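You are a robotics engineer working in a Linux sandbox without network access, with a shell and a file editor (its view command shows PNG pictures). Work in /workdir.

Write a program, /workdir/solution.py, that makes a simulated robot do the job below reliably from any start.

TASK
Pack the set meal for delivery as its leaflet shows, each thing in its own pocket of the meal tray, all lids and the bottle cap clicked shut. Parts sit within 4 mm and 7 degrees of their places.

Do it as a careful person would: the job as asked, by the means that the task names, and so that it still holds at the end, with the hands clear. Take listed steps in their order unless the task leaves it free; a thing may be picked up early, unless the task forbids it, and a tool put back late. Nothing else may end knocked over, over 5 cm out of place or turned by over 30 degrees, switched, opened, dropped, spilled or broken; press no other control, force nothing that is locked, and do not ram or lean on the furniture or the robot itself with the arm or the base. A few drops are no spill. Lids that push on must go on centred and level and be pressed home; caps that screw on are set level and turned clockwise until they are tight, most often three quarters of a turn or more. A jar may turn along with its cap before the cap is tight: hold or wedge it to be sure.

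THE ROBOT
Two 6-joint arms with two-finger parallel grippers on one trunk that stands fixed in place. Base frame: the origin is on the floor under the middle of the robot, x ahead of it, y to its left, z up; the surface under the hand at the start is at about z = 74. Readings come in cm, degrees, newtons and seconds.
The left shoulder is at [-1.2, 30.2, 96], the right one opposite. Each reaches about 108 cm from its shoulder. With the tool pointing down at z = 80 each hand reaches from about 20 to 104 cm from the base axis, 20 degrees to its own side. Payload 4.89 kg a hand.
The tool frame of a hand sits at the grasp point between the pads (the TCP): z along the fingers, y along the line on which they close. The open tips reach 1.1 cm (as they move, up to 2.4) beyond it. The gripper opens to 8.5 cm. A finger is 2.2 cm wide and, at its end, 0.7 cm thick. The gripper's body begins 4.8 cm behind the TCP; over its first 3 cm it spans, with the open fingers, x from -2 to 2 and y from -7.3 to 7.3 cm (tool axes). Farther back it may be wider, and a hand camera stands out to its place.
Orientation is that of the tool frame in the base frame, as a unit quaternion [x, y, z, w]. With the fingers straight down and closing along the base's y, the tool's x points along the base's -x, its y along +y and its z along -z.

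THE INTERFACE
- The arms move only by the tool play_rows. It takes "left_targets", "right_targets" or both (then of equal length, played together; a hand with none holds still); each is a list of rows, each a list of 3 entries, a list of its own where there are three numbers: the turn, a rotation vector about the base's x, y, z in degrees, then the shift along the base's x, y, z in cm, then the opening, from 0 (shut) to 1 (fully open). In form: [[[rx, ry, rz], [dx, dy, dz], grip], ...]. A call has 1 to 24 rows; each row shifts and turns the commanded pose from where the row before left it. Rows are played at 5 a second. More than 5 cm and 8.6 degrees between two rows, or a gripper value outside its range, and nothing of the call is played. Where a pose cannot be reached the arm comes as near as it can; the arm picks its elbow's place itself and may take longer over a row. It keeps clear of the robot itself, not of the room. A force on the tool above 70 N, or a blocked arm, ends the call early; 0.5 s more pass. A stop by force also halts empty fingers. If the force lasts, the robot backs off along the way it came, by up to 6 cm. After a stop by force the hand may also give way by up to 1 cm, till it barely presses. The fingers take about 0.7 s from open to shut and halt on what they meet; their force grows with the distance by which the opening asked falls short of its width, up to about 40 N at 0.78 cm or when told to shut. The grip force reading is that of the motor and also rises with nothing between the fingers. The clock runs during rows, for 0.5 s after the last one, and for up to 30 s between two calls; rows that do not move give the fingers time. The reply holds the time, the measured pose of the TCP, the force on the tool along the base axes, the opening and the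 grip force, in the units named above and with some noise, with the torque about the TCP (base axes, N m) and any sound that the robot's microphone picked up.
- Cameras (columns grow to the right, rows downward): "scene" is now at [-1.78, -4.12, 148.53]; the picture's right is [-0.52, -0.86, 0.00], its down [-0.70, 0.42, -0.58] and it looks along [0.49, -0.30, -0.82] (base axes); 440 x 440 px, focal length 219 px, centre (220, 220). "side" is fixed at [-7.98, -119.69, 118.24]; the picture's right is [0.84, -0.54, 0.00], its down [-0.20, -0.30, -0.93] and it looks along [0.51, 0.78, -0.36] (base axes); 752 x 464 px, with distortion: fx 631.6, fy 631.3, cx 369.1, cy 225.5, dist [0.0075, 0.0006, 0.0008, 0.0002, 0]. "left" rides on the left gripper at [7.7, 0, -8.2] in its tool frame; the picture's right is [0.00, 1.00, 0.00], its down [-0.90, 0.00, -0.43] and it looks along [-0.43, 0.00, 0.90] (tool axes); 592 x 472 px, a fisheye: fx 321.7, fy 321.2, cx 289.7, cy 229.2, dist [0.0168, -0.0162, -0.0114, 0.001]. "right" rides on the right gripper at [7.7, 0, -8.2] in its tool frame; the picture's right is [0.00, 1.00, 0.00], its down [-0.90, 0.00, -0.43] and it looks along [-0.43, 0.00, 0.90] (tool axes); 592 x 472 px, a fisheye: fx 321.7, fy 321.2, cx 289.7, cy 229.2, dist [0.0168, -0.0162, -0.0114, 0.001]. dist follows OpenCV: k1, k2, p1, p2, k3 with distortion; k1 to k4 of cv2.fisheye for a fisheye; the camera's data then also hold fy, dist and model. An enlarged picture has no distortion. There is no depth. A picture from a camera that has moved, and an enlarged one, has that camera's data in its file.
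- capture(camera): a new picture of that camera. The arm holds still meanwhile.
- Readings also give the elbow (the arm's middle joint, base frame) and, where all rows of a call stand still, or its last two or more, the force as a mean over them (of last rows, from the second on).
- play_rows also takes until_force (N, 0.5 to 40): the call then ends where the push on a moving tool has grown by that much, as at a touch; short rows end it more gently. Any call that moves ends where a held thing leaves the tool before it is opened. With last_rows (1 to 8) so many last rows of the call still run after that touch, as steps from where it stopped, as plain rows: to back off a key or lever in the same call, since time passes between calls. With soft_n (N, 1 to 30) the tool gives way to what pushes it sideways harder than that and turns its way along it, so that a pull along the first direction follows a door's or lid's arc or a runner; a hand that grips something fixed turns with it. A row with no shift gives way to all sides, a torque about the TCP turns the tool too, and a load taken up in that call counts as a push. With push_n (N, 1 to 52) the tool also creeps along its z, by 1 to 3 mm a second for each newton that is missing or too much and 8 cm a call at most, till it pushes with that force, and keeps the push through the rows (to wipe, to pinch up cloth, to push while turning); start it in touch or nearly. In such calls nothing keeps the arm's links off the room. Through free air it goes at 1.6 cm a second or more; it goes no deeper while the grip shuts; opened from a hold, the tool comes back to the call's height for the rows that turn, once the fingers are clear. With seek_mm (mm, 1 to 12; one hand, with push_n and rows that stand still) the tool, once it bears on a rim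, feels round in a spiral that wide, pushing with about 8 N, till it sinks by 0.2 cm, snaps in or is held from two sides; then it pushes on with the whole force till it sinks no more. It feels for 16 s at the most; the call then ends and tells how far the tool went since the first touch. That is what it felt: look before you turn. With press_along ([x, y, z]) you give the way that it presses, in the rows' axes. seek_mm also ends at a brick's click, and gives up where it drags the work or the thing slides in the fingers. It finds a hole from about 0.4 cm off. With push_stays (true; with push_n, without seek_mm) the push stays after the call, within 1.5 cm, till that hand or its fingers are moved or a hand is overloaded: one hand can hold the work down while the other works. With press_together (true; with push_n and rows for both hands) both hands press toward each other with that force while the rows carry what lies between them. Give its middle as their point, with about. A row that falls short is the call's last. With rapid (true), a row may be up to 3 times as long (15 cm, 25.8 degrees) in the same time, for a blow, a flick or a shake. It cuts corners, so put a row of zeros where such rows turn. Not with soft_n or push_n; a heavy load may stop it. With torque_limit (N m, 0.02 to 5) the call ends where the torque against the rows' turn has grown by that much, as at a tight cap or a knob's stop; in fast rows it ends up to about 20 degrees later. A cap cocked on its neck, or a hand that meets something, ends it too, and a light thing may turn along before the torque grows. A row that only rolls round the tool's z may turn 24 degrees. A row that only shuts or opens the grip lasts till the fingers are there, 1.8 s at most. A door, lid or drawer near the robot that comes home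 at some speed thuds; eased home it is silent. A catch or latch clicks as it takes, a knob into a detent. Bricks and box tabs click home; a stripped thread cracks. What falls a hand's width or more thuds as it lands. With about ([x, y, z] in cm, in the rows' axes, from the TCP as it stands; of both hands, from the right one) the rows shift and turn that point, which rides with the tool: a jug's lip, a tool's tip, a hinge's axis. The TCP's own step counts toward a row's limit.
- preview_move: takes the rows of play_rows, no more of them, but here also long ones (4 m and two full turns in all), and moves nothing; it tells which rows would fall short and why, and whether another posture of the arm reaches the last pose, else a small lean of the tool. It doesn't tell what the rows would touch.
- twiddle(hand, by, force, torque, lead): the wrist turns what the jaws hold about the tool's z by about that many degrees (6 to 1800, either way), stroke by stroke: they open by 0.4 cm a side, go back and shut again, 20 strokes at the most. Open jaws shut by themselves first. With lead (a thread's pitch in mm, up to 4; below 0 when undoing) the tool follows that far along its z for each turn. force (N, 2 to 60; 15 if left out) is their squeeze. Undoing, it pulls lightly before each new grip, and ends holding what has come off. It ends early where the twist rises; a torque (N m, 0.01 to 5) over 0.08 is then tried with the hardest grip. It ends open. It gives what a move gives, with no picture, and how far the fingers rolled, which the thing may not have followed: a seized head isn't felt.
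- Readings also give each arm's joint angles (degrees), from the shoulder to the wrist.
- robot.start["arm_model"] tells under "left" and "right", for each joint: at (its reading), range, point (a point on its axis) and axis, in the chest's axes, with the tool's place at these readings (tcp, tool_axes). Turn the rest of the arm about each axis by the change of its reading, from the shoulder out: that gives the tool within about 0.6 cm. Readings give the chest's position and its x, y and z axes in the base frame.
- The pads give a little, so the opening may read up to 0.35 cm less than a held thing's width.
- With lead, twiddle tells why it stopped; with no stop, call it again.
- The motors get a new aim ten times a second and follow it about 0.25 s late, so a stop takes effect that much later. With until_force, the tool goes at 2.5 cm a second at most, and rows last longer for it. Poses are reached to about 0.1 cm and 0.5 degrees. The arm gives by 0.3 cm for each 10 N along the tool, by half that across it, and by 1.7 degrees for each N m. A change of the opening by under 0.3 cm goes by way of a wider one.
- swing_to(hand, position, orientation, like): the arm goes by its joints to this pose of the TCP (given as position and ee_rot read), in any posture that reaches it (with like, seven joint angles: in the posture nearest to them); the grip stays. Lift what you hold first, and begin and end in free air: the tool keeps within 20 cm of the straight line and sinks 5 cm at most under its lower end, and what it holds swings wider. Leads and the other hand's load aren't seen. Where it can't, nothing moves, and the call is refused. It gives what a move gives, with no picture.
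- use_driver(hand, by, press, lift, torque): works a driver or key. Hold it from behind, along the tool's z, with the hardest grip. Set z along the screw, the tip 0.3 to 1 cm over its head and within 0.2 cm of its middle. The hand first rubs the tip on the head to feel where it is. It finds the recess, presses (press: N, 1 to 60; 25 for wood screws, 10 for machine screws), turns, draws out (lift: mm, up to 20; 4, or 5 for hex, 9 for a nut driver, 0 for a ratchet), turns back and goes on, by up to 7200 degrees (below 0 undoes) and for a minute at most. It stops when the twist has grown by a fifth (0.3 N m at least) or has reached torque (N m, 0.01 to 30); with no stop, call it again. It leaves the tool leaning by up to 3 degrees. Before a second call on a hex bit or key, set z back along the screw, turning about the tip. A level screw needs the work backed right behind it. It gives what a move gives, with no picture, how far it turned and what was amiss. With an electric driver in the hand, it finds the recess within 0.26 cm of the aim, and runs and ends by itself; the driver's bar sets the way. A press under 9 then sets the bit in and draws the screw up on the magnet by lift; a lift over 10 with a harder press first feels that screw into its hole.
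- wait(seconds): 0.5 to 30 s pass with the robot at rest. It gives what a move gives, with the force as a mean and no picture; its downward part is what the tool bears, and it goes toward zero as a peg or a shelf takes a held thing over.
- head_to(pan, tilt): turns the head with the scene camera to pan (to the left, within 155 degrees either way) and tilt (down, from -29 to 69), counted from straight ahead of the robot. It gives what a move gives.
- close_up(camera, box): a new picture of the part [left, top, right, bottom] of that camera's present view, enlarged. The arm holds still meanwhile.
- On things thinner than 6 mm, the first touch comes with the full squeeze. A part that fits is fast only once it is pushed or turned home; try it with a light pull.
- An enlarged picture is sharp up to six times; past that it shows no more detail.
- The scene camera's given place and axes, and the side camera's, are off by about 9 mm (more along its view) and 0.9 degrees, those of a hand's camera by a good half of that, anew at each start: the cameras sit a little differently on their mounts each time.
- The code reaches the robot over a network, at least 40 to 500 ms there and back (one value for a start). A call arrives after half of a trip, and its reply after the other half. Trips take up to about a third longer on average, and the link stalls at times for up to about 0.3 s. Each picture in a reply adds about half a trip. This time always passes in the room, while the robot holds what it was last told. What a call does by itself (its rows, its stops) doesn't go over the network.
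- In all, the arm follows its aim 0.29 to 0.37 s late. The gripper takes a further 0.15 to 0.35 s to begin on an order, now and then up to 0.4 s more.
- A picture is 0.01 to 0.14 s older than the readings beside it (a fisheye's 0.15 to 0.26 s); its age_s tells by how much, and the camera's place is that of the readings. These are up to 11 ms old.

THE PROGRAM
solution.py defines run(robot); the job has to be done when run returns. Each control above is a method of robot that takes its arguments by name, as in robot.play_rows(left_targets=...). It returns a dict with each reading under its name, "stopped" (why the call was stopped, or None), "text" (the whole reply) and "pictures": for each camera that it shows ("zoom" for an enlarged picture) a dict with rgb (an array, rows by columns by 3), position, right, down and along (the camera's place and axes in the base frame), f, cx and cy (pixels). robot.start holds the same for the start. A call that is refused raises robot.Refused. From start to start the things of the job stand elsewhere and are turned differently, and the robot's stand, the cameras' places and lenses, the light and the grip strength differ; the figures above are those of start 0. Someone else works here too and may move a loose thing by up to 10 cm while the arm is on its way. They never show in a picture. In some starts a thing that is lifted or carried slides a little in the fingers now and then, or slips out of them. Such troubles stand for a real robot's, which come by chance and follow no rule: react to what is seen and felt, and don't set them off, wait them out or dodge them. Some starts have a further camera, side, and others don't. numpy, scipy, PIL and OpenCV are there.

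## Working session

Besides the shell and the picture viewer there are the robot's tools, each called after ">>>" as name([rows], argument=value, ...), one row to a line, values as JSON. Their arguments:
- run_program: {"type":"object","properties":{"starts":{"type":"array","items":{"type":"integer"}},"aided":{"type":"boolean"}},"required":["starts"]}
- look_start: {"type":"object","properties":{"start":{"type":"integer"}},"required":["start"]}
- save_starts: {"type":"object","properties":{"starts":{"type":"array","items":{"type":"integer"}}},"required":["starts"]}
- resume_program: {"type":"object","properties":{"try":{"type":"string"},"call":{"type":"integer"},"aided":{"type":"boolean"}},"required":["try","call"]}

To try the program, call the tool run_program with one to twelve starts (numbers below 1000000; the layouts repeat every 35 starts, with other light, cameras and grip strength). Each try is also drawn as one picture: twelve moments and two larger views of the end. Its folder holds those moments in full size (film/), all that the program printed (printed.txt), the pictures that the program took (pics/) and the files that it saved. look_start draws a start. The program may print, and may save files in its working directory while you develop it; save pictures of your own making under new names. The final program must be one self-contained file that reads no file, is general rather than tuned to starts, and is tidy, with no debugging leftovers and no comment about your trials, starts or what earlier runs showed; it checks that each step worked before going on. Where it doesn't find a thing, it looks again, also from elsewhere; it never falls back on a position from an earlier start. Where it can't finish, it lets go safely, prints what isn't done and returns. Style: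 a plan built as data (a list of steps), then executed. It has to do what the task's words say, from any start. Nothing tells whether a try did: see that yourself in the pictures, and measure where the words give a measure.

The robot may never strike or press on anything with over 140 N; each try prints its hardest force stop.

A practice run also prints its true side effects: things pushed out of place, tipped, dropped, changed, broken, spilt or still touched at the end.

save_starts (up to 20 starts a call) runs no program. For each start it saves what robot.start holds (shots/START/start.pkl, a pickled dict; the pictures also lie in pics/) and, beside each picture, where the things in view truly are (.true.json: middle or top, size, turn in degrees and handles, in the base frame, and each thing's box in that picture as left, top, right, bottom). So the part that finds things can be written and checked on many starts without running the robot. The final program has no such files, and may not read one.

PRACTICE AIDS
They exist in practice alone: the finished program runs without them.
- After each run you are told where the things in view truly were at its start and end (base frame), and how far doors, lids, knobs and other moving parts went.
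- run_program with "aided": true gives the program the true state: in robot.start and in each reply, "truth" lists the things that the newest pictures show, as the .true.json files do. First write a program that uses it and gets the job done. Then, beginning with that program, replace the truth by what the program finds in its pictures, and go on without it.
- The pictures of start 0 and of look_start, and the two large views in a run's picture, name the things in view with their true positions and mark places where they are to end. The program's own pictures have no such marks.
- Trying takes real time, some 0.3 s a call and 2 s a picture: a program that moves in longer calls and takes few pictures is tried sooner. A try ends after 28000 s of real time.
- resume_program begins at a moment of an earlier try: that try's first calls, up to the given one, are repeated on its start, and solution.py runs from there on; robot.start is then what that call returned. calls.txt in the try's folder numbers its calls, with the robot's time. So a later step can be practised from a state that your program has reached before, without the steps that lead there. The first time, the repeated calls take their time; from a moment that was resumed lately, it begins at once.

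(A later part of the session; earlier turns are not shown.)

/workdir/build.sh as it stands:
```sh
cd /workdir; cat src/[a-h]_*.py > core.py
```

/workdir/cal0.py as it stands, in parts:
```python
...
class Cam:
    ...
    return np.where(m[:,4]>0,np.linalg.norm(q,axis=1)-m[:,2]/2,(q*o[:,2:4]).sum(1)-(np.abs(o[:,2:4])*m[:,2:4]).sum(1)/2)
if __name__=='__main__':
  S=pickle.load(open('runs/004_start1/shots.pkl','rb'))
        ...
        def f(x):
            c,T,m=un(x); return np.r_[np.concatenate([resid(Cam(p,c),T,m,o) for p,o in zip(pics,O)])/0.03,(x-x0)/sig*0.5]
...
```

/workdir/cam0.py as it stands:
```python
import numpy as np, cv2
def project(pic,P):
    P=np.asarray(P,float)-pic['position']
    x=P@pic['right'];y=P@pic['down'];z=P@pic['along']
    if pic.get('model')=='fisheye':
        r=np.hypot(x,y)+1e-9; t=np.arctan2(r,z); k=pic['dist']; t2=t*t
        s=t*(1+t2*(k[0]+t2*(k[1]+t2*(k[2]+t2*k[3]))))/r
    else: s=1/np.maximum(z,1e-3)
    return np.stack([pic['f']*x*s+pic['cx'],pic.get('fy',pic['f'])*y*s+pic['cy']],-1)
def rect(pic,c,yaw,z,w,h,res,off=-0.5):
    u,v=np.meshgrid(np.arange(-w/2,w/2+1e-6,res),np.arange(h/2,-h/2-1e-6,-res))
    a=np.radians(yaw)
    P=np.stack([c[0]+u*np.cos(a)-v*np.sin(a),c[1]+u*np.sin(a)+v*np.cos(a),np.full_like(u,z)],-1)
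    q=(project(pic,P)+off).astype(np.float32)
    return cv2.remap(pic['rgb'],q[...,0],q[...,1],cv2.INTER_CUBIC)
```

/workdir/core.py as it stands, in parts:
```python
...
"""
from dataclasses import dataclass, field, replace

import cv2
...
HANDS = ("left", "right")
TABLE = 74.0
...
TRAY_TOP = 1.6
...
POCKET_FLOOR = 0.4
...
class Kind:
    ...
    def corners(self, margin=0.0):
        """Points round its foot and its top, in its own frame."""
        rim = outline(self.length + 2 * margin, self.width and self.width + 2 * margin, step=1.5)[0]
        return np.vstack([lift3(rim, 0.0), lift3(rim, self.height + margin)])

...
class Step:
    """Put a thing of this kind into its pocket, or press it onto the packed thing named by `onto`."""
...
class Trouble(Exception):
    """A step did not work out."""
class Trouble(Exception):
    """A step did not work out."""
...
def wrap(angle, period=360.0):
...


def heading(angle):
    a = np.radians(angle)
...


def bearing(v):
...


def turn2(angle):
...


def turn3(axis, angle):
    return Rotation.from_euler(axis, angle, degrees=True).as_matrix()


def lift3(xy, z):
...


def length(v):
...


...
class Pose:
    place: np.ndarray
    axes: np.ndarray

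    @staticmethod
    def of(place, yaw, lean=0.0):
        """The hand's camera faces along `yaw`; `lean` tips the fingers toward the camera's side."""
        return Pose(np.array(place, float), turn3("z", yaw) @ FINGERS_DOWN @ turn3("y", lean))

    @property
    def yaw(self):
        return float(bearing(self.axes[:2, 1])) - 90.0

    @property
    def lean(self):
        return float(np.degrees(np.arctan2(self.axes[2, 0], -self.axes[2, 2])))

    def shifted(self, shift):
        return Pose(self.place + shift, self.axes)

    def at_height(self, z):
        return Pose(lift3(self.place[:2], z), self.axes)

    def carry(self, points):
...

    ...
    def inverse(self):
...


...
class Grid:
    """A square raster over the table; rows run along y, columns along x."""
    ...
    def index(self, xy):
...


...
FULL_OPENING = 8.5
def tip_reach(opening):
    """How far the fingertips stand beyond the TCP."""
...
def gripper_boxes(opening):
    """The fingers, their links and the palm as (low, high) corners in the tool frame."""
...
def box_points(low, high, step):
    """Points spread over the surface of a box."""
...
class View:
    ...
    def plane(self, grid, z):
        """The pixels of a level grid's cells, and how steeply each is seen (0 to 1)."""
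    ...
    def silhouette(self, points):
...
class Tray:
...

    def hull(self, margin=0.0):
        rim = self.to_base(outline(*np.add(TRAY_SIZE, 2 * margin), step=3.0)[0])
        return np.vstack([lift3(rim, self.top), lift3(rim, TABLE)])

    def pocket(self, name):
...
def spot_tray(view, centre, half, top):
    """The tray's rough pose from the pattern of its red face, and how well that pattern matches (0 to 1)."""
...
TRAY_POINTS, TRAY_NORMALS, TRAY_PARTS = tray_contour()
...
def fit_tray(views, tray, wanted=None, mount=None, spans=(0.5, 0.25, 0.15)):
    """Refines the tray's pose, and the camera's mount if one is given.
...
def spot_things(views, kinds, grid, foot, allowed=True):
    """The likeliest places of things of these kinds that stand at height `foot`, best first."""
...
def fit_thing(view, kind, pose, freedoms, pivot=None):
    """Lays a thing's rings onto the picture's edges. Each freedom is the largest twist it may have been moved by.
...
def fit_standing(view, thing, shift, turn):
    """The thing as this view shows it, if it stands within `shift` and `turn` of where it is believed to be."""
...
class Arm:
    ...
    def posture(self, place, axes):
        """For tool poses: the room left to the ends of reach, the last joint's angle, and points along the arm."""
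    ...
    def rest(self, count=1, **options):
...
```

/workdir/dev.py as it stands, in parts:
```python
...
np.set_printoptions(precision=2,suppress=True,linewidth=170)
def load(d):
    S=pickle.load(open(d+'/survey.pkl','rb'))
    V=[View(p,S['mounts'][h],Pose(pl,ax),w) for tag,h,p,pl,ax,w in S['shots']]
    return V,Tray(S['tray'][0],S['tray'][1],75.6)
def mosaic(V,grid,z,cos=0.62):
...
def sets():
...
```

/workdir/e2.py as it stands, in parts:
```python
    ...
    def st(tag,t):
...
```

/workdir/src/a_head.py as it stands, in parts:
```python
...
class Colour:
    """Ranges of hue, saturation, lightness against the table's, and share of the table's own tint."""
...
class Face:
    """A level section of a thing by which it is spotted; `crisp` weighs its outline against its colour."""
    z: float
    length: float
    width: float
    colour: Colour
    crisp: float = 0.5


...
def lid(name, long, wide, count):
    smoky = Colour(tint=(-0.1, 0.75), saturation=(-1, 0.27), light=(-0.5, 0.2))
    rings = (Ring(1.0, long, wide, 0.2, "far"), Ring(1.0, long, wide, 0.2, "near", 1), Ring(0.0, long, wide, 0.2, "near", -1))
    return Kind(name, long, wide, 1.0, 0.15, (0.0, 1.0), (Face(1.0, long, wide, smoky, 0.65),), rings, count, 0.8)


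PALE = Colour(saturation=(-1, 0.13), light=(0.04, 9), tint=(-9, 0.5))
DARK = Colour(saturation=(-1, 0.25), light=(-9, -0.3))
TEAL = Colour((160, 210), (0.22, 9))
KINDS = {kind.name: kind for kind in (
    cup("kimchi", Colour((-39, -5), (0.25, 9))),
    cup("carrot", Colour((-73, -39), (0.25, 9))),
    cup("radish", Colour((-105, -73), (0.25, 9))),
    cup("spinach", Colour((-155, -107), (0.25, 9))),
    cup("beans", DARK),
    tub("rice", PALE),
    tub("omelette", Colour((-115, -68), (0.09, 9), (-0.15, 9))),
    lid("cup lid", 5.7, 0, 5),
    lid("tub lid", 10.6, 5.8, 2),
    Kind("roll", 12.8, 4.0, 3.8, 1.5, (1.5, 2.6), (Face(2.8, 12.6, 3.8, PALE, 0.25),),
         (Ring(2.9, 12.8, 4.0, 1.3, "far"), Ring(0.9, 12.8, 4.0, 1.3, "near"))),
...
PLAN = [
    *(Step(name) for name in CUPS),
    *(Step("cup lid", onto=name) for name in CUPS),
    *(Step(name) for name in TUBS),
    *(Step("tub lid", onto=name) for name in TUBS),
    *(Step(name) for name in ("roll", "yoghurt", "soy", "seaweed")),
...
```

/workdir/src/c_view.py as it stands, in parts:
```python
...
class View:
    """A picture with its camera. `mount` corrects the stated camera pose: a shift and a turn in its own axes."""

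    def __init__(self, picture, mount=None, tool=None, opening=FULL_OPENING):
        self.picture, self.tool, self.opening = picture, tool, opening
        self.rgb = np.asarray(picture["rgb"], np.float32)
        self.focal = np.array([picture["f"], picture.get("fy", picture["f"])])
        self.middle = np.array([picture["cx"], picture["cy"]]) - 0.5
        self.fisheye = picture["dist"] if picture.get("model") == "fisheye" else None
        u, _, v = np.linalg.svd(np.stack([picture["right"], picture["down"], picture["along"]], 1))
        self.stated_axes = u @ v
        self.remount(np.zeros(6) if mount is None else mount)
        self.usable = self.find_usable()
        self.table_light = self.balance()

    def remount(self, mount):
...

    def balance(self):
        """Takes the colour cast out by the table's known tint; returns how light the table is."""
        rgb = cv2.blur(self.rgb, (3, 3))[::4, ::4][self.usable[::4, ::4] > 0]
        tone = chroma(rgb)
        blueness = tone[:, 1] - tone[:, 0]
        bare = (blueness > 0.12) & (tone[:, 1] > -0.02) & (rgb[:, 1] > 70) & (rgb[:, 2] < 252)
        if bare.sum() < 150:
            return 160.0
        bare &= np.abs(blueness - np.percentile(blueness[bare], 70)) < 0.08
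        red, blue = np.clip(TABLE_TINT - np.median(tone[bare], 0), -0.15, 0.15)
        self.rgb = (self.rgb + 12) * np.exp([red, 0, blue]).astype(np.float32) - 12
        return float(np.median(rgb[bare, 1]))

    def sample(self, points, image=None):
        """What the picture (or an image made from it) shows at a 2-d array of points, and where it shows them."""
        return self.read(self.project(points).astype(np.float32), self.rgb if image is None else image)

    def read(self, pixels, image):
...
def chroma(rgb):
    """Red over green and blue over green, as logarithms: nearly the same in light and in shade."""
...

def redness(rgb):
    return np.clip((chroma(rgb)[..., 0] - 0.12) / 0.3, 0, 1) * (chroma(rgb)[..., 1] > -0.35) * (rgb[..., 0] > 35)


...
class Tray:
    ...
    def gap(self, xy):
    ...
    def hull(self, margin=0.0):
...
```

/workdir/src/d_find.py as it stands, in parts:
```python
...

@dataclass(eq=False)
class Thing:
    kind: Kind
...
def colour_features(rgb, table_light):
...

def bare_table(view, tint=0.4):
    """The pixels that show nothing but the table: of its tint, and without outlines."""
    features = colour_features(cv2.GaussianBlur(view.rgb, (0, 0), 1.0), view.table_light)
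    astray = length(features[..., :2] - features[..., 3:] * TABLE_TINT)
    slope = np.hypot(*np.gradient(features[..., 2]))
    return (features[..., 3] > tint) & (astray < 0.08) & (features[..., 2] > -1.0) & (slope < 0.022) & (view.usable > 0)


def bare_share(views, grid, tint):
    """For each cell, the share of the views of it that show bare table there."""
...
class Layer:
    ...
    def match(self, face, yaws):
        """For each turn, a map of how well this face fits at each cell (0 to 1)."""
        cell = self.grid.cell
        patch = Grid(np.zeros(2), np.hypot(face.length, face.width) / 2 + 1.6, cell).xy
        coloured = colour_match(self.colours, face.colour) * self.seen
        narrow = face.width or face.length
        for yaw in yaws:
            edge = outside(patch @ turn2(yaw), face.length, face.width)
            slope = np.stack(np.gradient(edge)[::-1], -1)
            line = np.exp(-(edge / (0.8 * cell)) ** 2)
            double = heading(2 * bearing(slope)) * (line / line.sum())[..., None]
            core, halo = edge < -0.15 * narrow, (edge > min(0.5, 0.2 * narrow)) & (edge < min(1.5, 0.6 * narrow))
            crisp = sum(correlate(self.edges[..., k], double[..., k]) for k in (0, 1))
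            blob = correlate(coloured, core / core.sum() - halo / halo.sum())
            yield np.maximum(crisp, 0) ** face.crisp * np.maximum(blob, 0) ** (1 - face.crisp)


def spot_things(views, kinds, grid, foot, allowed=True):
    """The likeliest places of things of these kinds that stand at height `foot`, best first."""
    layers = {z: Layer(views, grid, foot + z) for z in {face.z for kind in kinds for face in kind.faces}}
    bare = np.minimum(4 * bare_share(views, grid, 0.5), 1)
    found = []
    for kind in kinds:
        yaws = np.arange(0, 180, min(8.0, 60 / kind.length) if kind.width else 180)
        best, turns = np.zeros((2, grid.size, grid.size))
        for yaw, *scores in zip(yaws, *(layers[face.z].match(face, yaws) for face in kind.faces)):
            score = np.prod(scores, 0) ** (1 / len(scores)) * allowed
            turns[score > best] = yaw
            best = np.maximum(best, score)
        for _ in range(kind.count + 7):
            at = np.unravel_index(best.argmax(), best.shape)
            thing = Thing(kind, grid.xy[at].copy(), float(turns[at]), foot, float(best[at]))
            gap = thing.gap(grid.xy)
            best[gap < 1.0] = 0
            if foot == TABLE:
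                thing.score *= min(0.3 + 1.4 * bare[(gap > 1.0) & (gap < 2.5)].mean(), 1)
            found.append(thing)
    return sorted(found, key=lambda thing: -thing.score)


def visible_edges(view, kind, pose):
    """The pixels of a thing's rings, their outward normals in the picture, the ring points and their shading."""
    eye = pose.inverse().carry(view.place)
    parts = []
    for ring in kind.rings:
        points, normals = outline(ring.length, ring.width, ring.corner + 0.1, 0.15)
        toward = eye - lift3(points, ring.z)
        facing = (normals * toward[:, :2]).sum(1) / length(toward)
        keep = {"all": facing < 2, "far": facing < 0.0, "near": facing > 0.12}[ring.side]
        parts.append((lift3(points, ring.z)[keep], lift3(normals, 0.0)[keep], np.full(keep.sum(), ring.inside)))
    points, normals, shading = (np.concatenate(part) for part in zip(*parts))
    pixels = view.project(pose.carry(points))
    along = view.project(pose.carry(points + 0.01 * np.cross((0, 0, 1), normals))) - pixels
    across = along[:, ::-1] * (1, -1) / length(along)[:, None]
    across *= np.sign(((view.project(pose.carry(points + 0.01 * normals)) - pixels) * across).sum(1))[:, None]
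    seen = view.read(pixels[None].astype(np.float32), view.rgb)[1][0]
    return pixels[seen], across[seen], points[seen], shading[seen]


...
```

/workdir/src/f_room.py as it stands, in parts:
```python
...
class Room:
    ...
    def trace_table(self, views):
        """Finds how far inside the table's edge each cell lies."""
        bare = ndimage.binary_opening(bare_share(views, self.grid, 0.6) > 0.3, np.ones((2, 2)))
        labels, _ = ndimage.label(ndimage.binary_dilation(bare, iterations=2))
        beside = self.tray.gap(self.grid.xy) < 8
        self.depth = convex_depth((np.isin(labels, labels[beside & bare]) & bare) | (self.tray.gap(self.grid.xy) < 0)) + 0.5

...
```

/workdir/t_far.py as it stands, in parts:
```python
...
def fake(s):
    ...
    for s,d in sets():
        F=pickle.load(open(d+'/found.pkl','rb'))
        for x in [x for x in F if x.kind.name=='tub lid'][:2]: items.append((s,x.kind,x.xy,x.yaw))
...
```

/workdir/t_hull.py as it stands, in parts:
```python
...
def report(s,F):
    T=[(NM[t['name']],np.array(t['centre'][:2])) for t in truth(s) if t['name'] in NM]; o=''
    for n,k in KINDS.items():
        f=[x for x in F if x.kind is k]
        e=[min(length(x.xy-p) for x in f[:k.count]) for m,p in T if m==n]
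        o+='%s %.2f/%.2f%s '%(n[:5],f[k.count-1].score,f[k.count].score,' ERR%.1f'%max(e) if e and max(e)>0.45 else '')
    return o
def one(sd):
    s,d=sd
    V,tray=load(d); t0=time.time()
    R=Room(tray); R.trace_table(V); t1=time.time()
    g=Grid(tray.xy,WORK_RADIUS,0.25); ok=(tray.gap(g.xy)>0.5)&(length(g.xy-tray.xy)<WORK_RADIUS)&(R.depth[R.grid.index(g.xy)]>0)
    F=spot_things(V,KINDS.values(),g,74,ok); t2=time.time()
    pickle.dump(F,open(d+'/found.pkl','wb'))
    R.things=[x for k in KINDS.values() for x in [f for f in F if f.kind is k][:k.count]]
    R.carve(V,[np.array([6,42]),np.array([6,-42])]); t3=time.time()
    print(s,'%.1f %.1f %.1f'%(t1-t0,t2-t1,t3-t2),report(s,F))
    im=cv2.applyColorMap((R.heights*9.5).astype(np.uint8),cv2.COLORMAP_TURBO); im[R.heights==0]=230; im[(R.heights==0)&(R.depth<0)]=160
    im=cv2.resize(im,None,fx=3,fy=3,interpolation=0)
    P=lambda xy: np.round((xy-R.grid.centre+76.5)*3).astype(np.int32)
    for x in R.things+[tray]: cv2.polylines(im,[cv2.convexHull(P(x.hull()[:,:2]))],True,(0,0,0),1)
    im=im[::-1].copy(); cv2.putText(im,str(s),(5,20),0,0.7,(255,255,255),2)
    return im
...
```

```bash
cd /workdir && python3 - <<'E'
s=open('src/c_view.py').read()
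a=s.index('    def balance'); b=s.index('    def sample(self')
s=s[:a]+'''    def rebalance(self, cast):
        """Takes the camera's colour cast out, and notes how light the table is."""
        gains = np.exp([-cast[0], 0, -cast[1]]).astype(np.float32)
        self.rgb = (np.asarray(self.picture["rgb"], np.float32) + 12) * gains - 12
        rgb = self.rgb[::4, ::4][self.usable[::4, ::4] > 0]
        red, blue = chroma(rgb).T
        bare = (blue - red > 0.14) & (red < -0.05) & (blue > 0) & (rgb[:, 1] > 50)
        self.table_light = float(np.median(rgb[bare, 1])) if bare.sum() > 100 else 160.0

'''+s[b:]
s=s.replace("self.table_light = self.balance()","self.rebalance(cast)")
s=s.replace("def __init__(self, picture, mount=None, tool=None, opening=FULL_OPENING):","def __init__(self, picture, tool=None, opening=FULL_OPENING, mount=np.zeros(6), cast=np.zeros(2)):")
s=s.replace("self.remount(np.zeros(6) if mount is None else mount)","self.remount(mount)")
s=s.replace('''def redness(rgb):''','''def colour_cast(views):
    """The commonest chroma among a camera's nearly grey pixels: that of paper and walls."""
    rgb = np.vstack([cv2.blur(view.rgb, (3, 3))[::2, ::2][view.usable[::2, ::2] > 0] for view in views])
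    tone = chroma(rgb[(rgb.min(1) > 120) & (rgb.max(1) < 248)])
    counts, *edges = np.histogram2d(*tone.T, bins=np.arange(-0.125, 0.13, 0.01))
    at = np.unravel_index(ndimage.gaussian_filter(counts, 0.7).argmax(), counts.shape)
    return np.array([edge[i] + 0.005 for edge, i in zip(edges, at)])


def redness(rgb):''')
open('src/c_view.py','w').write(s)
s=open('src/d_find.py').read()
s=s.replace('''    features = colour_features(cv2.GaussianBlur(view.rgb, (0, 0), 1.0), view.table_light)
    astray''','''    rgb = cv2.GaussianBlur(view.rgb, (0, 0), 1.0)
    clipped = view.picture["rgb"][..., 2] > 245
    rgb[..., 2] = np.where(clipped, np.maximum(rgb[..., 2], 1.7 * rgb[..., 1] - 0.7 * rgb[..., 0]), rgb[..., 2])
    features = colour_features(rgb, view.table_light)
    astray''')
s=s.replace("bare_table(view, tint=0.4)","bare_table(view, tint=0.33)").replace("bare_share(views, grid, 0.5)","bare_share(views, grid, 0.4)")
open('src/d_find.py','w').write(s)
s=open('src/f_room.py').read()
s=s.replace("bare_share(views, self.grid, 0.6) > 0.3","bare_share(views, self.grid, 0.45) > 0.3")
open('src/f_room.py','w').write(s)
s=open('dev.py').read()
s=s.replace('''    V=[View(p,S['mounts'][h],Pose(pl,ax),w) for tag,h,p,pl,ax,w in S['shots']]
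''','''    V=[View(p,Pose(pl,ax),w,S['mounts'][h]) for tag,h,p,pl,ax,w in S['shots']]
    for h in HANDS:
        W=[v for v,sh in zip(V,S['shots']) if sh[1]==h]
        if W:
            c=colour_cast(W[:5]); 
            if verbose: print(h,c)
            for v in W: v.rebalance(c)
''').replace("def load(d):","def load(d,verbose=False):")
open('dev.py','w').write(s)
E
sh build.sh; export OPENBLAS_NUM_THREADS=1; python3 -c "
from dev import *
for s,d in sets(): print(s); load(d,True)" | tr '\n' ' '; echo; python3 t_feat.py;  python3 t_hull.py
```

```text
10 left [ 0.01 -0.02] right [-0.01 -0.  ] 16 left [-0.12  0.03] right [-0.   -0.03] 3 right [-0.07  0.05] 0 right [-0.02 -0.  ] 17 left [-0.02  0.03] right [-0.02  0.01] 11 left [ 0.02 -0.03] right [ 0.04 -0.05] 13 right [-0.   -0.01] 15 left [ 0.02 -0.02] right [-0.07  0.04] 45 left [-0.02 -0.02] right [ 0.05 -0.05] 6 right [ 0.02 -0.05] 
kimchi 0 10 hue [-30. -26. -23.] sat [0.43 0.75 0.94] light [-0.37 -0.2  -0.02] tint [-3.66 -2.98 -1.68]
radish 0 10 hue [-86. -84. -79.] sat [0.57 0.68 0.79] light [-0.06  0.07  0.23] tint [-1.86 -1.62 -1.29]
spinach 0 10 hue [-133. -127. -114.] sat [0.53 0.65 0.77] light [-0.88 -0.54 -0.35] tint [-0.26  0.29  0.6 ]
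beans 0 10 hue [-39. -23.  20.] sat [0.03 0.09 0.2 ] light [-1.46 -1.02 -0.72] tint [-0.79 -0.34 -0.08]
carrot 0 10 hue [-61. -55. -47.] sat [0.53 0.61 0.81] light [-0.15 -0.1   0.01] tint [-2.9  -2.21 -1.89]
rice 0 10 hue [-157.  -83.  -34.] sat [0.   0.01 0.08] light [0.13 0.23 0.37] tint [-0.3  -0.03  0.01]
omelette 0 10 hue [-93. -82. -64.] sat [0.12 0.19 0.28] light [0.2  0.25 0.29] tint [-0.73 -0.47 -0.22]
roll 0 10 hue [-170.   93.  151.] sat [0.01 0.02 0.08] light [0.19 0.28 0.32] tint [-0.32  0.05  0.15]
yoghurt 0 10 hue [-152. -148. -138.] sat [0.69 0.99 1.03] light [-1.3  -1.03 -0.32] tint [1.21 1.88 2.14]
soy 0 10 hue [-29.  -6.  29.] sat [0.03 0.08 0.23] light [-1.09 -0.7  -0.31] tint [-0.88 -0.27 -0.13]
soy 1 10 hue [-173.  -34.  159.] sat [0.01 0.02 0.15] light [0.17 0.3  0.5 ] tint [-0.6   0.01  0.08]
seaweed 0 10 hue [180. 183. 188.] sat [0.25 0.38 0.46] light [-0.08  0.01  0.13] tint [0.85 1.26 1.53]
seaweed 1 10 hue [177. 181. 188.] sat [0.3  0.41 0.47] light [-0.73 -0.35 -0.09] tint [1.05 1.38 1.6 ]
cutlery 0 10 hue [-75. -68. -64.] sat [0.25 0.3  0.42] light [-0.03  0.08  0.18] tint [-1.31 -0.91 -0.78]
cup lid 0 30 hue [-123.  154.  159.] sat [0.01 0.11 0.16] light [-0.15 -0.03  0.14] tint [-0.18  0.41  0.65]
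3 0.4 10.2 0.6 kimch 0.88/0.31 carro 0.92/0.38 radis 0.95/0.27 spina 0.92/0.37 beans 0.82/0.38 rice 0.88/0.53 omele 0.56/0.40 cup l 0.80/0.48 tub l 0.38/0.38 roll 0.64/0.53 yoghu 0.87/0.40 soy 0.67/0.24 seawe 0.53/0.38 cutle 0.96/0.34 cap 0.79/0.37 
0 0.4 10.8 0.6 kimch 0.88/0.20 carro 0.94/0.33 radis 0.91/0.34 spina 0.89/0.33 beans 0.84/0.38 rice 0.87/0.47 omele 0.84/0.30 cup l 0.81/0.46 tub l 0.64/0.45 roll 0.85/0.56 yoghu 0.88/0.06 soy 0.80/0.26 seawe 0.59/0.29 cutle 0.95/0.38 cap 0.84/0.30 
17 0.5 10.7 0.8 kimch 0.83/0.25 carro 0.92/0.27 radis 0.92/0.46 spina 0.86/0.14 beans 0.68/0.42 rice 0.86/0.45 omele 0.90/0.39 cup l 0.78/0.45 tub l 0.54/0.42 roll 0.83/0.56 ERR0.5 yoghu 0.83/0.09 soy 0.69/0.23 seawe 0.58/0.26 cutle 0.92/0.35 cap 0.92/0.46 
11 0.5 10.7 0.7 kimch 0.87/0.29 carro 0.90/0.26 radis 0.91/0.39 spina 0.87/0.40 beans 0.58/0.41 rice 0.85/0.51 omele 0.87/0.36 cup l 0.80/0.38 tub l 0.52/0.43 roll 0.84/0.57 yoghu 0.84/0.00 soy 0.65/0.25 seawe 0.69/0.26 cutle 0.96/0.36 cap 0.88/0.33 
45 0.5 10.5 0.7 kimch 0.86/0.31 carro 0.90/0.41 radis 0.89/0.23 spina 0.91/0.24 beans 0.65/0.43 rice 0.86/0.48 omele 0.87/0.36 cup l 0.79/0.32 tub l 0.39/0.38 roll 0.83/0.59 yoghu 0.82/0.39 soy 0.34/0.27 seawe 0.53/0.44 cutle 0.93/0.37 cap 0.85/0.36 
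10 0.6 11.4 0.9 kimch 0.83/0.34 carro 0.90/0.48 radis 0.90/0.43 spina 0.92/0.34 beans 0.64/0.47 rice 0.74/0.42 omele 0.88/0.39 cup l 0.82/0.42 tub l 0.57/0.41 roll 0.80/0.55 ERR0.5 yoghu 0.92/0.34 soy 0.64/0.30 seawe 0.51/0.30 cutle 0.88/0.37 cap 0.84/0.42 
16 0.5 10.9 0.8 kimch 0.87/0.42 carro 0.92/0.40 radis 0.92/0.55 spina 0.87/0.20 beans 0.51/0.49 ERR70.9 rice 0.81/0.52 omele 0.89/0.35 cup l 0.22/0.22 ERR45.2 tub l 0.53/0.33 roll 0.85/0.49 ERR0.6 yoghu 0.88/0.00 soy 0.49/0.24 seawe 0.52/0.40 cutle 0.77/0.37 cap 0.89/0.50 
13 0.4 10.5 0.6 kimch 0.89/0.28 carro 0.90/0.27 radis 0.92/0.43 spina 0.88/0.41 beans 0.81/0.34 rice 0.91/0.50 omele 0.89/0.35 cup l 0.80/0.42 tub l 0.58/0.43 roll 0.87/0.55 yoghu 0.90/0.34 soy 0.44/0.28 seawe 0.51/0.42 cutle 0.95/0.42 cap 0.88/0.38 
15 0.5 10.9 0.9 kimch 0.87/0.22 carro 0.92/0.27 radis 0.91/0.40 spina 0.88/0.17 beans 0.87/0.37 rice 0.89/0.43 omele 0.91/0.34 cup l 0.76/0.47 tub l 0.74/0.46 roll 0.84/0.57 yoghu 0.87/0.19 soy 0.76/0.28 seawe 0.55/0.34 cutle 0.93/0.38 cap 0.90/0.39 
```

View /tmp/m1.png

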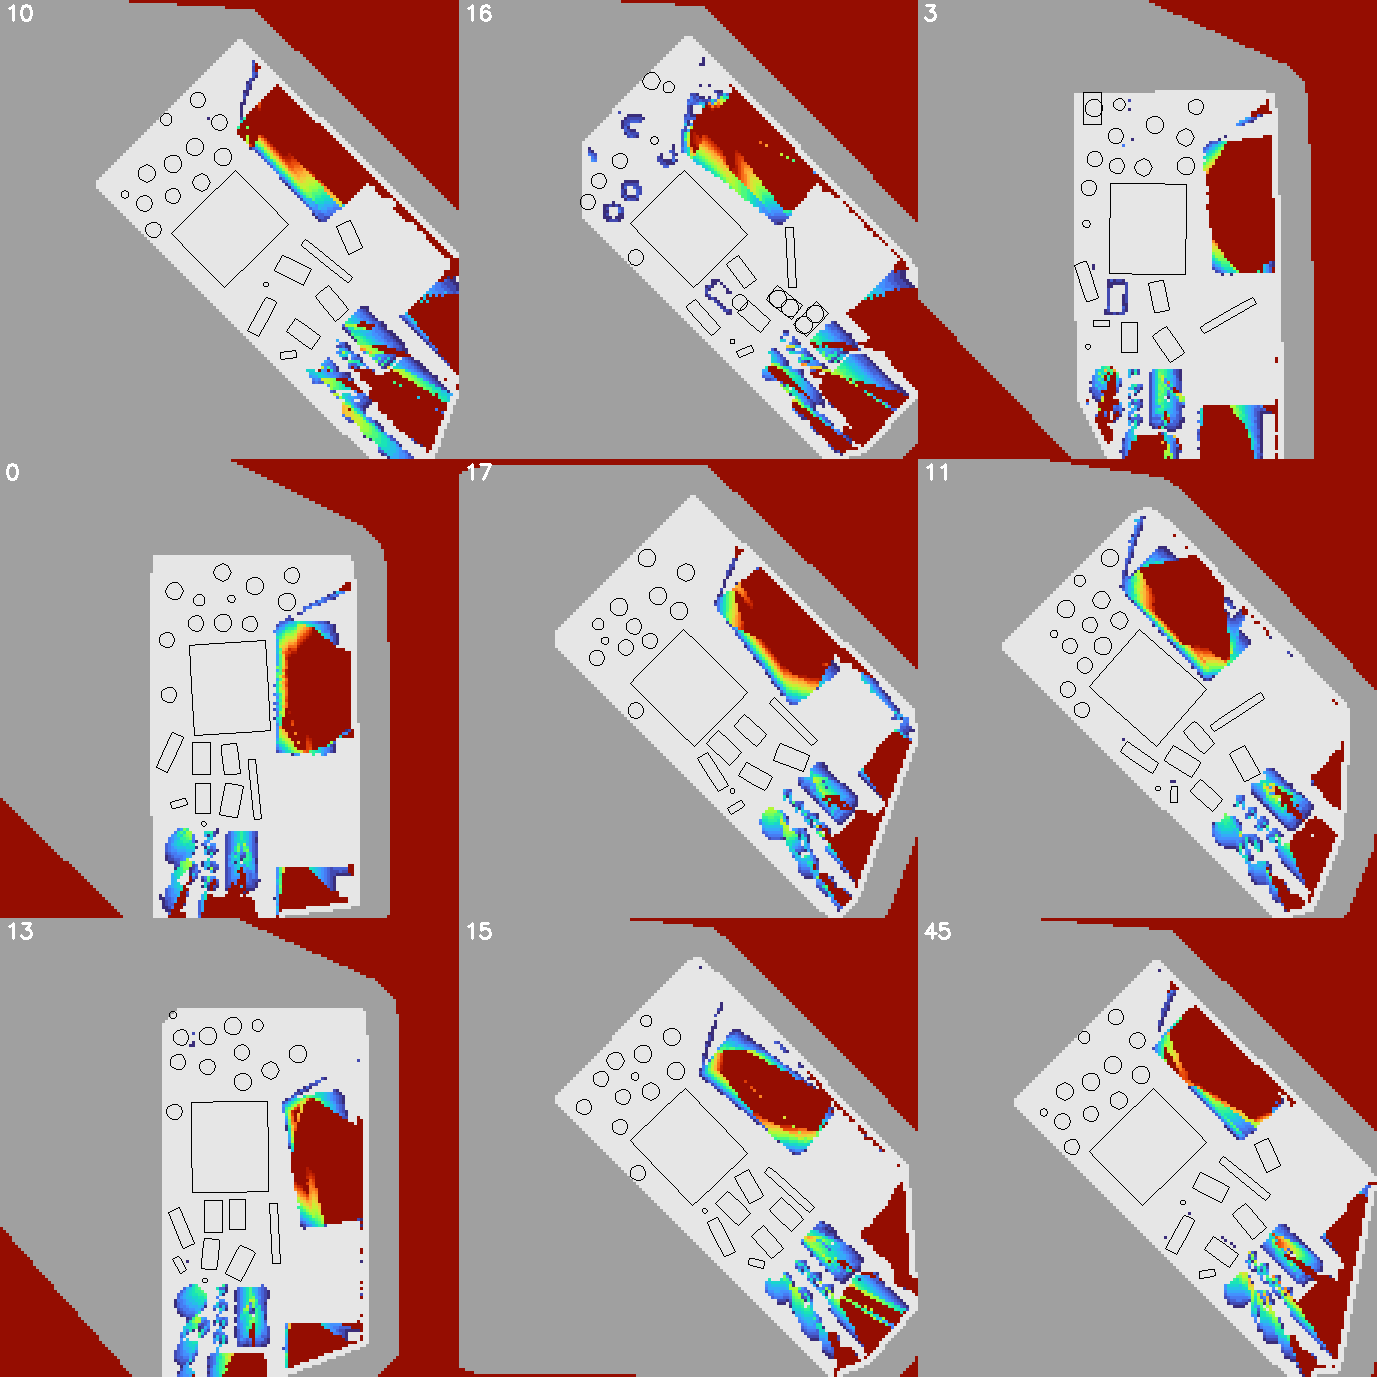

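```bash
cd /workdir && python3 - <<'E'
s=open('src/c_view.py').read()
s=s.replace('''    counts, *edges = np.histogram2d(*tone.T, bins=np.arange(-0.125, 0.13, 0.01))
''','''    not_table = np.exp(10 * np.minimum(tone[:, 0] - tone[:, 1], 0.05))
    counts, *edges = np.histogram2d(*tone.T, bins=np.arange(-0.105, 0.11, 0.01), weights=not_table)
''')
open('src/c_view.py','w').write(s)
s=open('src/a_head.py').read()
s=s.replace('''    """A level section of a thing by which it is spotted; `crisp` weighs its outline against its colour."""''','''    """A level section of a thing by which it is spotted."""''')
s=s.replace('''    crisp: float = 0.5
''','''    crisp: float = 0.5  # how much its outline counts against its colour
    apart: float = 1.0  # how surely that colour is absent round it
''')
s=s.replace("smoky = Colour(tint=(-0.1, 0.75), saturation=(-1, 0.27), light=(-0.5, 0.2))","smoky = Colour(tint=(-0.3, 0.9), saturation=(-1, 0.27), light=(-0.5, 0.45))")
s=s.replace("smoky, 0.65)","smoky, 0.8, 0.0)")
s=s.replace("PALE, 0.25)","PALE, 0.3, 0.7)")
s=s.replace("DARK = Colour(saturation=(-1, 0.25), light=(-9, -0.3))","DARK = Colour(saturation=(-1, 0.3), light=(-9, -0.25), tint=(-9, 0.4))")
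s=s.replace("TEAL = Colour((160, 210), (0.22, 9))","TEAL = Colour((167, 205), (0.2, 9))")
s=s.replace("Colour((-115, -68), (0.09, 9), (-0.15, 9))","Colour((-115, -55), (0.07, 0.45), (-0.05, 9))")
open('src/a_head.py','w').write(s)
s=open('src/d_find.py').read()
s=s.replace("core / core.sum() - halo / halo.sum())","core / core.sum() - face.apart * halo / halo.sum())")
s=s.replace('''def visible_edges''','''def choose_apart(candidates, wanted, standing):
    """The best candidates that make up the wanted kinds without overlapping each other or what is known to stand."""
    chosen, wanted = [], list(wanted)
    for thing in candidates:
        clear = all(other.gap(thing.hull(-0.3)[:, :2]).min() > 0 and thing.gap(other.xy) > 0 for other in standing + chosen)
        if thing.kind in wanted and thing.score > LEAST_MATCH and clear:
            wanted.remove(thing.kind)
            chosen.append(thing)
    return chosen


def visible_edges''')
s=s.replace('''@dataclass(eq=False)
class Thing''','''LEAST_MATCH = 0.3


@dataclass(eq=False)
class Thing''')
open('src/d_find.py','w').write(s)
s=open('t_hull.py').read()
s=s.replace("&(R.depth[R.grid.index(g.xy)]>0)","&(R.depth[R.grid.index(g.xy)]>-8)")
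s=s.replace("R.things=[x for k in KINDS.values() for x in [f for f in F if f.kind is k][:k.count]]","R.things=choose_apart(F,[KINDS[p.kind] for p in PLAN],[]); F=[f for f in F if f in R.things or choose_apart([replace(f,score=1)],[f.kind],R.things)]")
s=s.replace("f[k.count-1].score,f[k.count].score","f[k.count-1].score,f[k.count].score if len(f)>k.count else 0")
open('t_hull.py','w').write(s)
s=open('dev.py').read()
s=s.replace("W[:5]","W")
open('dev.py','w').write(s)
E
sh build.sh; export OPENBLAS_NUM_THREADS=1; python3 -c "
from dev import *
for s,d in sets(): print(s); load(d,True)" | tr '\n' ' '; echo;  python3 t_hull.py
```

```text
10 left [ 0.01 -0.02] right [-0.01  0.01] 16 left [ 0.04 -0.07] right [-0.01 -0.03] 3 right [-0.07  0.05] 0 right [-0.02 -0.  ] 17 left [ 0.02 -0.01] right [-0.02  0.01] 11 left [ 0.02 -0.03] right [ 0.04 -0.05] 13 right [-0.   -0.02] 15 left [ 0.02 -0.02] right [-0.07  0.04] 45 left [-0.02 -0.03] right [ 0.05 -0.05] 6 right [ 0.02 -0.05] 
10 0.6 11.1 1.2 kimch 0.83/0.34 carro 0.90/0.21 radis 0.90/0.04 spina 0.92/0.02 beans 0.90/0.22 rice 0.74/0.41 omele 0.88/0.10 cup l 0.81/0.57 tub l 0.79/0.50 roll 0.76/0.55 yoghu 0.92/0.00 soy 0.75/0.30 seawe 0.56/0.25 cutle 0.88/0.00 cap 0.84/0.42 
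16 0.5 10.7 1.1 kimch 0.86/0.30 carro 0.92/0.19 radis 0.92/0.02 spina 0.88/0.01 beans 0.90/0.26 rice 0.86/0.44 omele 0.87/0.15 cup l 0.76/0.52 tub l 0.78/0.53 roll 0.84/0.51 yoghu 0.88/0.00 soy 0.78/0.26 seawe 0.58/0.21 cutle 0.76/0.00 cap 0.89/0.43 
13 0.4 10.3 0.9 kimch 0.89/0.26 carro 0.90/0.18 radis 0.92/0.01 spina 0.88/0.00 beans 0.87/0.24 rice 0.91/0.40 omele 0.89/0.06 cup l 0.77/0.54 tub l 0.73/0.53 roll 0.86/0.53 yoghu 0.90/0.00 soy 0.35/0.26 seawe 0.63/0.26 cutle 0.95/0.05 cap 0.89/0.38 
15 0.5 10.8 1.1 kimch 0.87/0.22 carro 0.92/0.19 radis 0.91/0.09 spina 0.88/0.00 beans 0.88/0.37 rice 0.89/0.42 omele 0.91/0.09 cup l 0.74/0.59 tub l 0.72/0.50 roll 0.82/0.58 yoghu 0.87/0.00 soy 0.76/0.30 seawe 0.66/0.33 cutle 0.93/0.00 cap 0.90/0.39 
3 0.4 10.0 0.8 kimch 0.88/0.31 carro 0.92/0.24 radis 0.95/0.04 spina 0.92/0.05 beans 0.91/0.33 rice 0.88/0.51 omele 0.71/0.19 cup l 0.78/0.40 tub l 0.80/0.52 roll 0.71/0.52 yoghu 0.87/0.00 soy 0.71/0.25 seawe 0.56/0.30 cutle 0.96/0.08 cap 0.79/0.35 
0 0.4 10.4 0.9 kimch 0.88/0.20 carro 0.94/0.17 radis 0.91/0.00 spina 0.89/0.00 beans 0.88/0.29 rice 0.87/0.42 omele 0.85/0.09 cup l 0.77/0.62 tub l 0.73/0.53 roll 0.83/0.54 yoghu 0.88/0.00 soy 0.80/0.26 seawe 0.71/0.25 cutle 0.95/0.00 cap 0.84/0.30 
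17 0.5 10.5 1.0 kimch 0.83/0.20 carro 0.92/0.15 radis 0.92/0.00 spina 0.86/0.00 beans 0.87/0.16 rice 0.86/0.40 omele 0.90/0.11 cup l 0.74/0.54 tub l 0.73/0.51 roll 0.81/0.57 ERR0.5 yoghu 0.84/0.00 soy 0.79/0.24 seawe 0.74/0.26 cutle 0.93/0.00 cap 0.92/0.36 
11 0.5 10.6 1.0 kimch 0.87/0.29 carro 0.90/0.20 radis 0.91/0.03 spina 0.87/0.01 beans 0.84/0.33 rice 0.85/0.43 omele 0.89/0.07 cup l 0.76/0.55 tub l 0.74/0.52 roll 0.82/0.58 yoghu 0.84/0.00 soy 0.82/0.24 seawe 0.76/0.24 cutle 0.96/0.00 cap 0.88/0.33 
45 0.4 10.5 1.0 kimch 0.87/0.30 carro 0.90/0.22 radis 0.89/0.02 spina 0.91/0.00 beans 0.87/0.25 rice 0.86/0.43 omele 0.87/0.12 cup l 0.76/0.53 tub l 0.72/0.47 roll 0.81/0.59 yoghu 0.82/0.05 soy 0.43/0.30 seawe 0.53/0.46 cutle 0.93/0.07 cap 0.85/0.34 
```

```bash
cd /workdir && python3 - <<'E'
from t_far import *
A=fake(0); a=A['right']
for rel,lean in ((30,0),(-100,0),(170,0),(150,30),(-150,30),(165,40),(175,30),(185,30),(120,40),(90,30),(0,-30)):
    P=Pose.of([80,-42,80],0,lean); sw=a.posture(P.place,P.axes)[2]
    for i in range(4): P=Pose.of([80,-42,80],sw+rel,lean); room,roll,sw,_=a.posture(P.place,P.axes)
    print(rel,lean,round(float(room),1),round(float(roll),1),round(float(sw),1))
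r=pickle.load(open('shots/0/start.pkl','rb'))
print(r['arm_model']['right']['range'], r['arm_model']['right']['at'], r['arm_model']['left']['range'])
print([k for k in r])
E
```

```text
30 0 18.1 -30.0 -10.4
-100 0 18.1 100.0 -10.4
170 0 18.1 -170.0 -10.4
150 30 27.2 -153.5 -5.7
-150 30 29.4 153.5 -15.2
165 40 30.6 -168.4 -7.3
175 30 29.1 -175.7 -9.6
185 30 29.5 175.7 -11.3
120 40 24.4 -127.0 0.1
90 30 17.2 -90.0 -1.0
0 -30 29.4 -0.0 -10.4
[[-170.0, 170.0], [-95.0, 112.0], [0.0, 0.0], [2.0, 164.0], [-66.0, 273.0], [-170.0, 170.0], [-175.0, 175.0]] [-41.71, -25.52, 0.0, 119.38, 93.94, 90.04, -41.76] [[-170.0, 170.0], [-95.0, 112.0], [0.0, 0.0], [2.0, 164.0], [-66.0, 273.0], [-170.0, 170.0], [-175.0, 175.0]]
['stopped', 'text', 'time_s', 'left_position', 'left_ee_rot', 'left_wrist_force', 'left_wrist_torque', 'left_opening', 'left_finger_force', 'left_joint angles', 'left_elbow', 'right_position', 'right_ee_rot', 'right_wrist_force', 'right_wrist_torque', 'right_opening', 'right_finger_force', 'right_joint angles', 'right_elbow', 'chest position', 'chest axes', 'head pan, tilt', 'pictures', 'arm_model']
```

```bash
cd /workdir && df -h . | tail -1; cat > src/e_arm.py <<'E'


# ---------------------------------------------------------------- the arms

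ROW_SHIFT, ROW_TURN, MOST_ROWS = 4.4, 8.0, 24
STILL = (np.zeros(3), np.zeros(3))


class Link:
    """The robot, its newest readings and the clicks heard so far."""

    def __init__(self, robot):
        self.robot, self.reading, self.clicks = robot, robot.start, 0

    def call(self, control, **arguments):
        try:
            self.reading = getattr(self.robot, control)(**arguments)
        except self.robot.Refused as refusal:
            raise Trouble(f"{control} was refused: {refusal}") from refusal
        self.clicks += any(word in str(self.reading.get("heard")) for word in ("snap", "click"))
        odd(self.reading, arguments)  #dbg
        return self.reading


class Arm:
    """One arm: what it can reach, and its moves."""

    def __init__(self, link, hand):
        self.link, self.hand = link, hand
        self.mount, self.cast, self.calibrated = np.zeros(6), np.zeros(2), False
        self.opening = FULL_OPENING
        start = link.robot.start
        self.first_view = View(start["pictures"][hand], self.pose)
        model = start["arm_model"][hand]
        points, axes = np.array(model["point"]) + start["chest position"], np.array(model["axis"])
        across = axes[1]
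        self.base = lift3(points[0, :2], points[1, 2])
        self.upper, self.fore = (length(np.cross(points[b] - points[a], across)) for a, b in ((1, 3), (3, 4)))
        self.wrist_step = abs((points[6] - points[5]) @ axes[5])
        self.tool_length = abs((np.add(model["tcp"], start["chest position"]) - points[5]) @ axes[6])
        self.offset = (points[5] - self.base) @ across

    @property
    def pose(self):
        reading = self.link.reading
        return Pose(np.array(reading[self.hand + "_position"], float),
                    Rotation.from_quat(reading[self.hand + "_ee_rot"]).as_matrix())

    @property
    def width(self):
        return self.link.reading[self.hand + "_opening"]

    @property
    def force(self):
        reading = self.link.reading
        return np.array(reading.get(self.hand + "_mean force", reading[self.hand + "_wrist_force"]), float)

    def posture(self, pose):
        """For tool poses: the room left to the ends of reach, the last and first joints' angles, and the joints' places."""
        along, ahead_axis = pose.axes[..., 2], pose.axes[..., 0]
        wrist = pose.place - self.tool_length * along
        radius = np.maximum(length(wrist[..., :2] - self.base[:2]), abs(self.offset) + 0.01)
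        swing = bearing(wrist - self.base) - np.degrees(np.arcsin(self.offset / radius))
        out, across = lift3(heading(swing), 0.0), lift3(heading(swing + 90), 0.0)
        step = np.cross(along, across)
        step /= length(step)[..., None]
        bend = wrist - self.wrist_step * step
        ahead, up = ((bend - self.base) * out).sum(-1), bend[..., 2] - self.base[2]
        span = np.hypot(ahead, up)
        spare = np.minimum(self.upper + self.fore - 0.3 - span, np.minimum(span - 17.0, ahead - 6.0))
        roll = np.degrees(np.arctan2((np.cross(ahead_axis, step) * along).sum(-1), -(step * ahead_axis).sum(-1)))
        rise = np.arctan2(up, ahead) + np.arccos(
            np.clip((self.upper ** 2 + span ** 2 - self.fore ** 2) / (2 * self.upper * span), -1, 1))
        elbow = self.base + self.upper * (out * np.cos(rise)[..., None] + np.multiply.outer(np.sin(rise), (0, 0, 1)))
        return spare, roll, swing, np.stack([elbow, bend - self.offset * across, bend, wrist], -2)

    def reaches(self, pose):
        spare, roll = self.posture(pose)[:2]
        return bool(spare > 0 and abs(roll) < 172)

    def within_reach(self, pose):
        """The pose, drawn toward the middle of the arm's range as far as it takes to reach it."""
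        offset = lift3(pose.place[:2] - self.base[:2], 0.0)
        way = offset / length(offset) * np.sign(58.0 - length(offset))
        trials = pose.shifted(np.outer(np.arange(0, 32, 0.25), way))
        spare = self.posture(Pose(trials.place, np.broadcast_to(pose.axes, (128, 3, 3))))[0]
        return Pose(trials.place[np.argmax(spare > 0)], pose.axes)

    def arc(self, start, goal, inward=0.0):
        """Poses from one to the other, round the arm's base and without winding the wrist past its stop."""
        ends = []
        for pose in (start, goal):
            swing = self.posture(pose)[2]
            offset = pose.place[:2] - self.base[:2]
            ends.append([length(offset), bearing(offset), pose.place[2], swing + wrap(pose.yaw - swing), pose.lean])
        a, b = np.array(ends)
        way = np.hypot(max(a[0], b[0]) * np.radians(b[1] - a[1]), np.hypot(b[0] - a[0], b[2] - a[2])) + 2 * inward
        count = int(np.ceil(max(way / 4.0, np.hypot(b[3] - a[3], b[4] - a[4]) / 7.7, 1)))
        stations = np.linspace(a, b, count + 1)
        stations[:, 0] -= inward * np.sin(np.linspace(0, np.pi, count + 1))
        return [self.within_reach(Pose.of(lift3(self.base[:2] + r * heading(angle), z), yaw, lean))
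                for r, angle, z, yaw, lean in stations]

    def rows_through(self, poses, stride=ROW_SHIFT):
        rows, last = [], self.pose
        for pose in poses:
            shift = pose.place - last.place
            turn = Rotation.from_matrix(pose.axes @ last.axes.T).as_rotvec(degrees=True)
            count = int(np.ceil(max(length(shift) / stride, length(turn) / ROW_TURN, 1)))
            rows += [(turn / count, shift / count)] * count
            last = pose
        return rows

    def play(self, rows, **options):
        """Plays (turn, shift) rows with the present grip; returns why they were cut short, or None."""
        grip = min(self.opening / FULL_OPENING, 1.0)
        rows = [[np.round(turn, 4).tolist(), np.round(shift, 4).tolist(), grip] for turn, shift in rows]
        for first in range(0, len(rows), MOST_ROWS):
            reply = self.link.call("play_rows", **{self.hand + "_targets": rows[first:first + MOST_ROWS]}, **options)
            if reply["stopped"]:
                return reply["stopped"]
        return None

    def follow(self, poses, stride=ROW_SHIFT):
        """Moves through free air and comes to rest."""
        stopped = self.play(self.rows_through(poses, stride) + [STILL])
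        if stopped or length(self.pose.place - poses[-1].place) > 1.5:
            raise Trouble(f"the {self.hand} arm did not get through ({stopped})")

    def settle(self, goal, stride=2.0):
        """Moves straight to a pose nearby and takes out what is left of the error."""
        for _ in range(4):
            error = goal.inverse() @ self.pose
            if length(error.place) < 0.05 and Rotation.from_matrix(error.axes).magnitude() < np.radians(0.15):
                return
            self.follow([goal], stride)

    def lower(self, z, force, stride):
        """Goes straight down to height z, or until something pushes back; says whether it did."""
        return bool(self.play(self.rows_through([self.pose.at_height(z)], stride), until_force=force))

    def set_opening(self, opening):
        self.opening = opening
        self.play([STILL])

    def look(self):
        picture = self.link.robot.capture(camera=self.hand)["pictures"][self.hand]
        keep(self, picture)  #dbg
        return View(picture, self.pose, self.width, self.mount, self.cast)
E
cat > src/f_room.py <<'E'


# ---------------------------------------------------------------- the table and what stands on it

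WORK_RADIUS = 60.0  # the meal's things are looked for within this distance of the tray
TALLEST = 26.0  # what cannot be seen through is taken to be this tall


def convex_depth(cells):
    """Signed distance, in cells, from the border of their convex hull; positive inside."""
    hull = np.zeros(cells.shape, np.uint8)
    cv2.fillConvexPoly(hull, cv2.convexHull(np.argwhere(cells)[:, ::-1].astype(np.int32)), 1)
    return ndimage.distance_transform_edt(hull) - ndimage.distance_transform_edt(1 - hull)


class Room:
    """The tray, the meal's things, the table's outline, and the heights of all that does not belong to the meal."""

    def __init__(self, tray):
        self.tray, self.loose, self.done = tray, [], []
        self.grid = Grid(tray.xy.copy(), 76.0, 1.0)
        self.depth = -tray.gap(self.grid.xy)
        self.set_heights(np.where(self.depth > -4, 0.0, TALLEST))

    def seat(self, step):
        """The thing of this step as it sits when packed."""
        kind, foot = KINDS[step.kind], TABLE + POCKET_FLOOR
        if step.onto:
            foot += KINDS[step.onto].height - kind.sink
        return Thing(kind, *self.tray.pocket(step.onto or step.kind), foot)

    @property
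    def packed(self):
        return [self.seat(step) for step in self.done]

    def set_heights(self, heights):
        self.heights = heights
        solid = (np.arange(TALLEST + 14)[:, None, None] <= heights) & (heights > 0)
        self.distances = ndimage.distance_transform_edt(~solid) - ndimage.distance_transform_edt(solid) + solid - 0.5

    def trace_table(self, views):
        """Finds how far inside the table's edge each cell lies."""
        bare = ndimage.binary_opening(bare_share(views, self.grid, 0.45) > 0.3, np.ones((2, 2)))
        labels, _ = ndimage.label(ndimage.binary_dilation(bare, iterations=2))
        table = bare & np.isin(labels, labels[bare & (self.tray.gap(self.grid.xy) < 8)])
        for thing in [self.tray] + self.loose:
            table |= thing.gap(self.grid.xy) < 0
        self.depth = convex_depth(table)

    def carve(self, views, bases):
        """Space is free where a view looks through it at the bare table, the tray or one of the meal's things."""
        free = np.zeros((int(TALLEST), self.grid.size, self.grid.size), bool)
        for view in views:
            clear = bare_table(view)
            for thing in [self.tray] + self.loose + self.packed:
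                clear |= view.silhouette(thing.hull(1.0))
            clear = cv2.erode(clear.astype(np.uint8), np.ones((5, 5)))
            for z, level in enumerate(free, 1):
                values, seen = view.read(view.plane(self.grid, TABLE + z)[0], clear)
                level |= seen & (values > 0)
        heights = np.cumprod(~free, 0).sum(0) * (self.depth > 3)
        heights *= ndimage.binary_dilation(heights > 3, iterations=2) | ndimage.binary_opening(heights > 0, np.ones((4, 4)))
        near = self.depth > -12
        for base in bases:
            near |= length(self.grid.xy - base[:2]) < 50
        self.set_heights(np.where(convex_depth(near) > 0, heights, TALLEST))

    def distance(self, points, without=None):
        """How far points are from everything but the table's top."""
        cells = np.moveaxis((points - lift3(self.grid.xy[0, 0], TABLE))[..., ::-1], -1, 0)
        distance = ndimage.map_coordinates(self.distances, cells, order=1, mode="nearest")
        for thing in [self.tray] + self.loose + self.packed:
            if thing is not without:
                aside, above = thing.gap(points[..., :2]), points[..., 2] - thing.top
                distance = np.minimum(distance, np.where((aside > 0) & (above > 0), np.hypot(aside, above),
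                                                         np.maximum(aside, above)))
        return distance

    def clearance(self, arm, poses, opening, without=None, load=None):
        """For each tool pose, the least gap left by the hand, the arm and the load (points in the tool frame)."""
        points, radii = hand_shape(round(opening, 1))
        if load is not None:
            points, radii = np.vstack([points, load]), np.r_[radii, np.zeros(len(load))]
        points = poses.place[:, None] + np.einsum("kij,nj->kni", poses.axes, points)
        points = np.concatenate([points, ARM_BLEND @ arm.posture(poses)[3]], 1)
        radii = np.r_[radii, np.full(len(ARM_BLEND), 6.0)]
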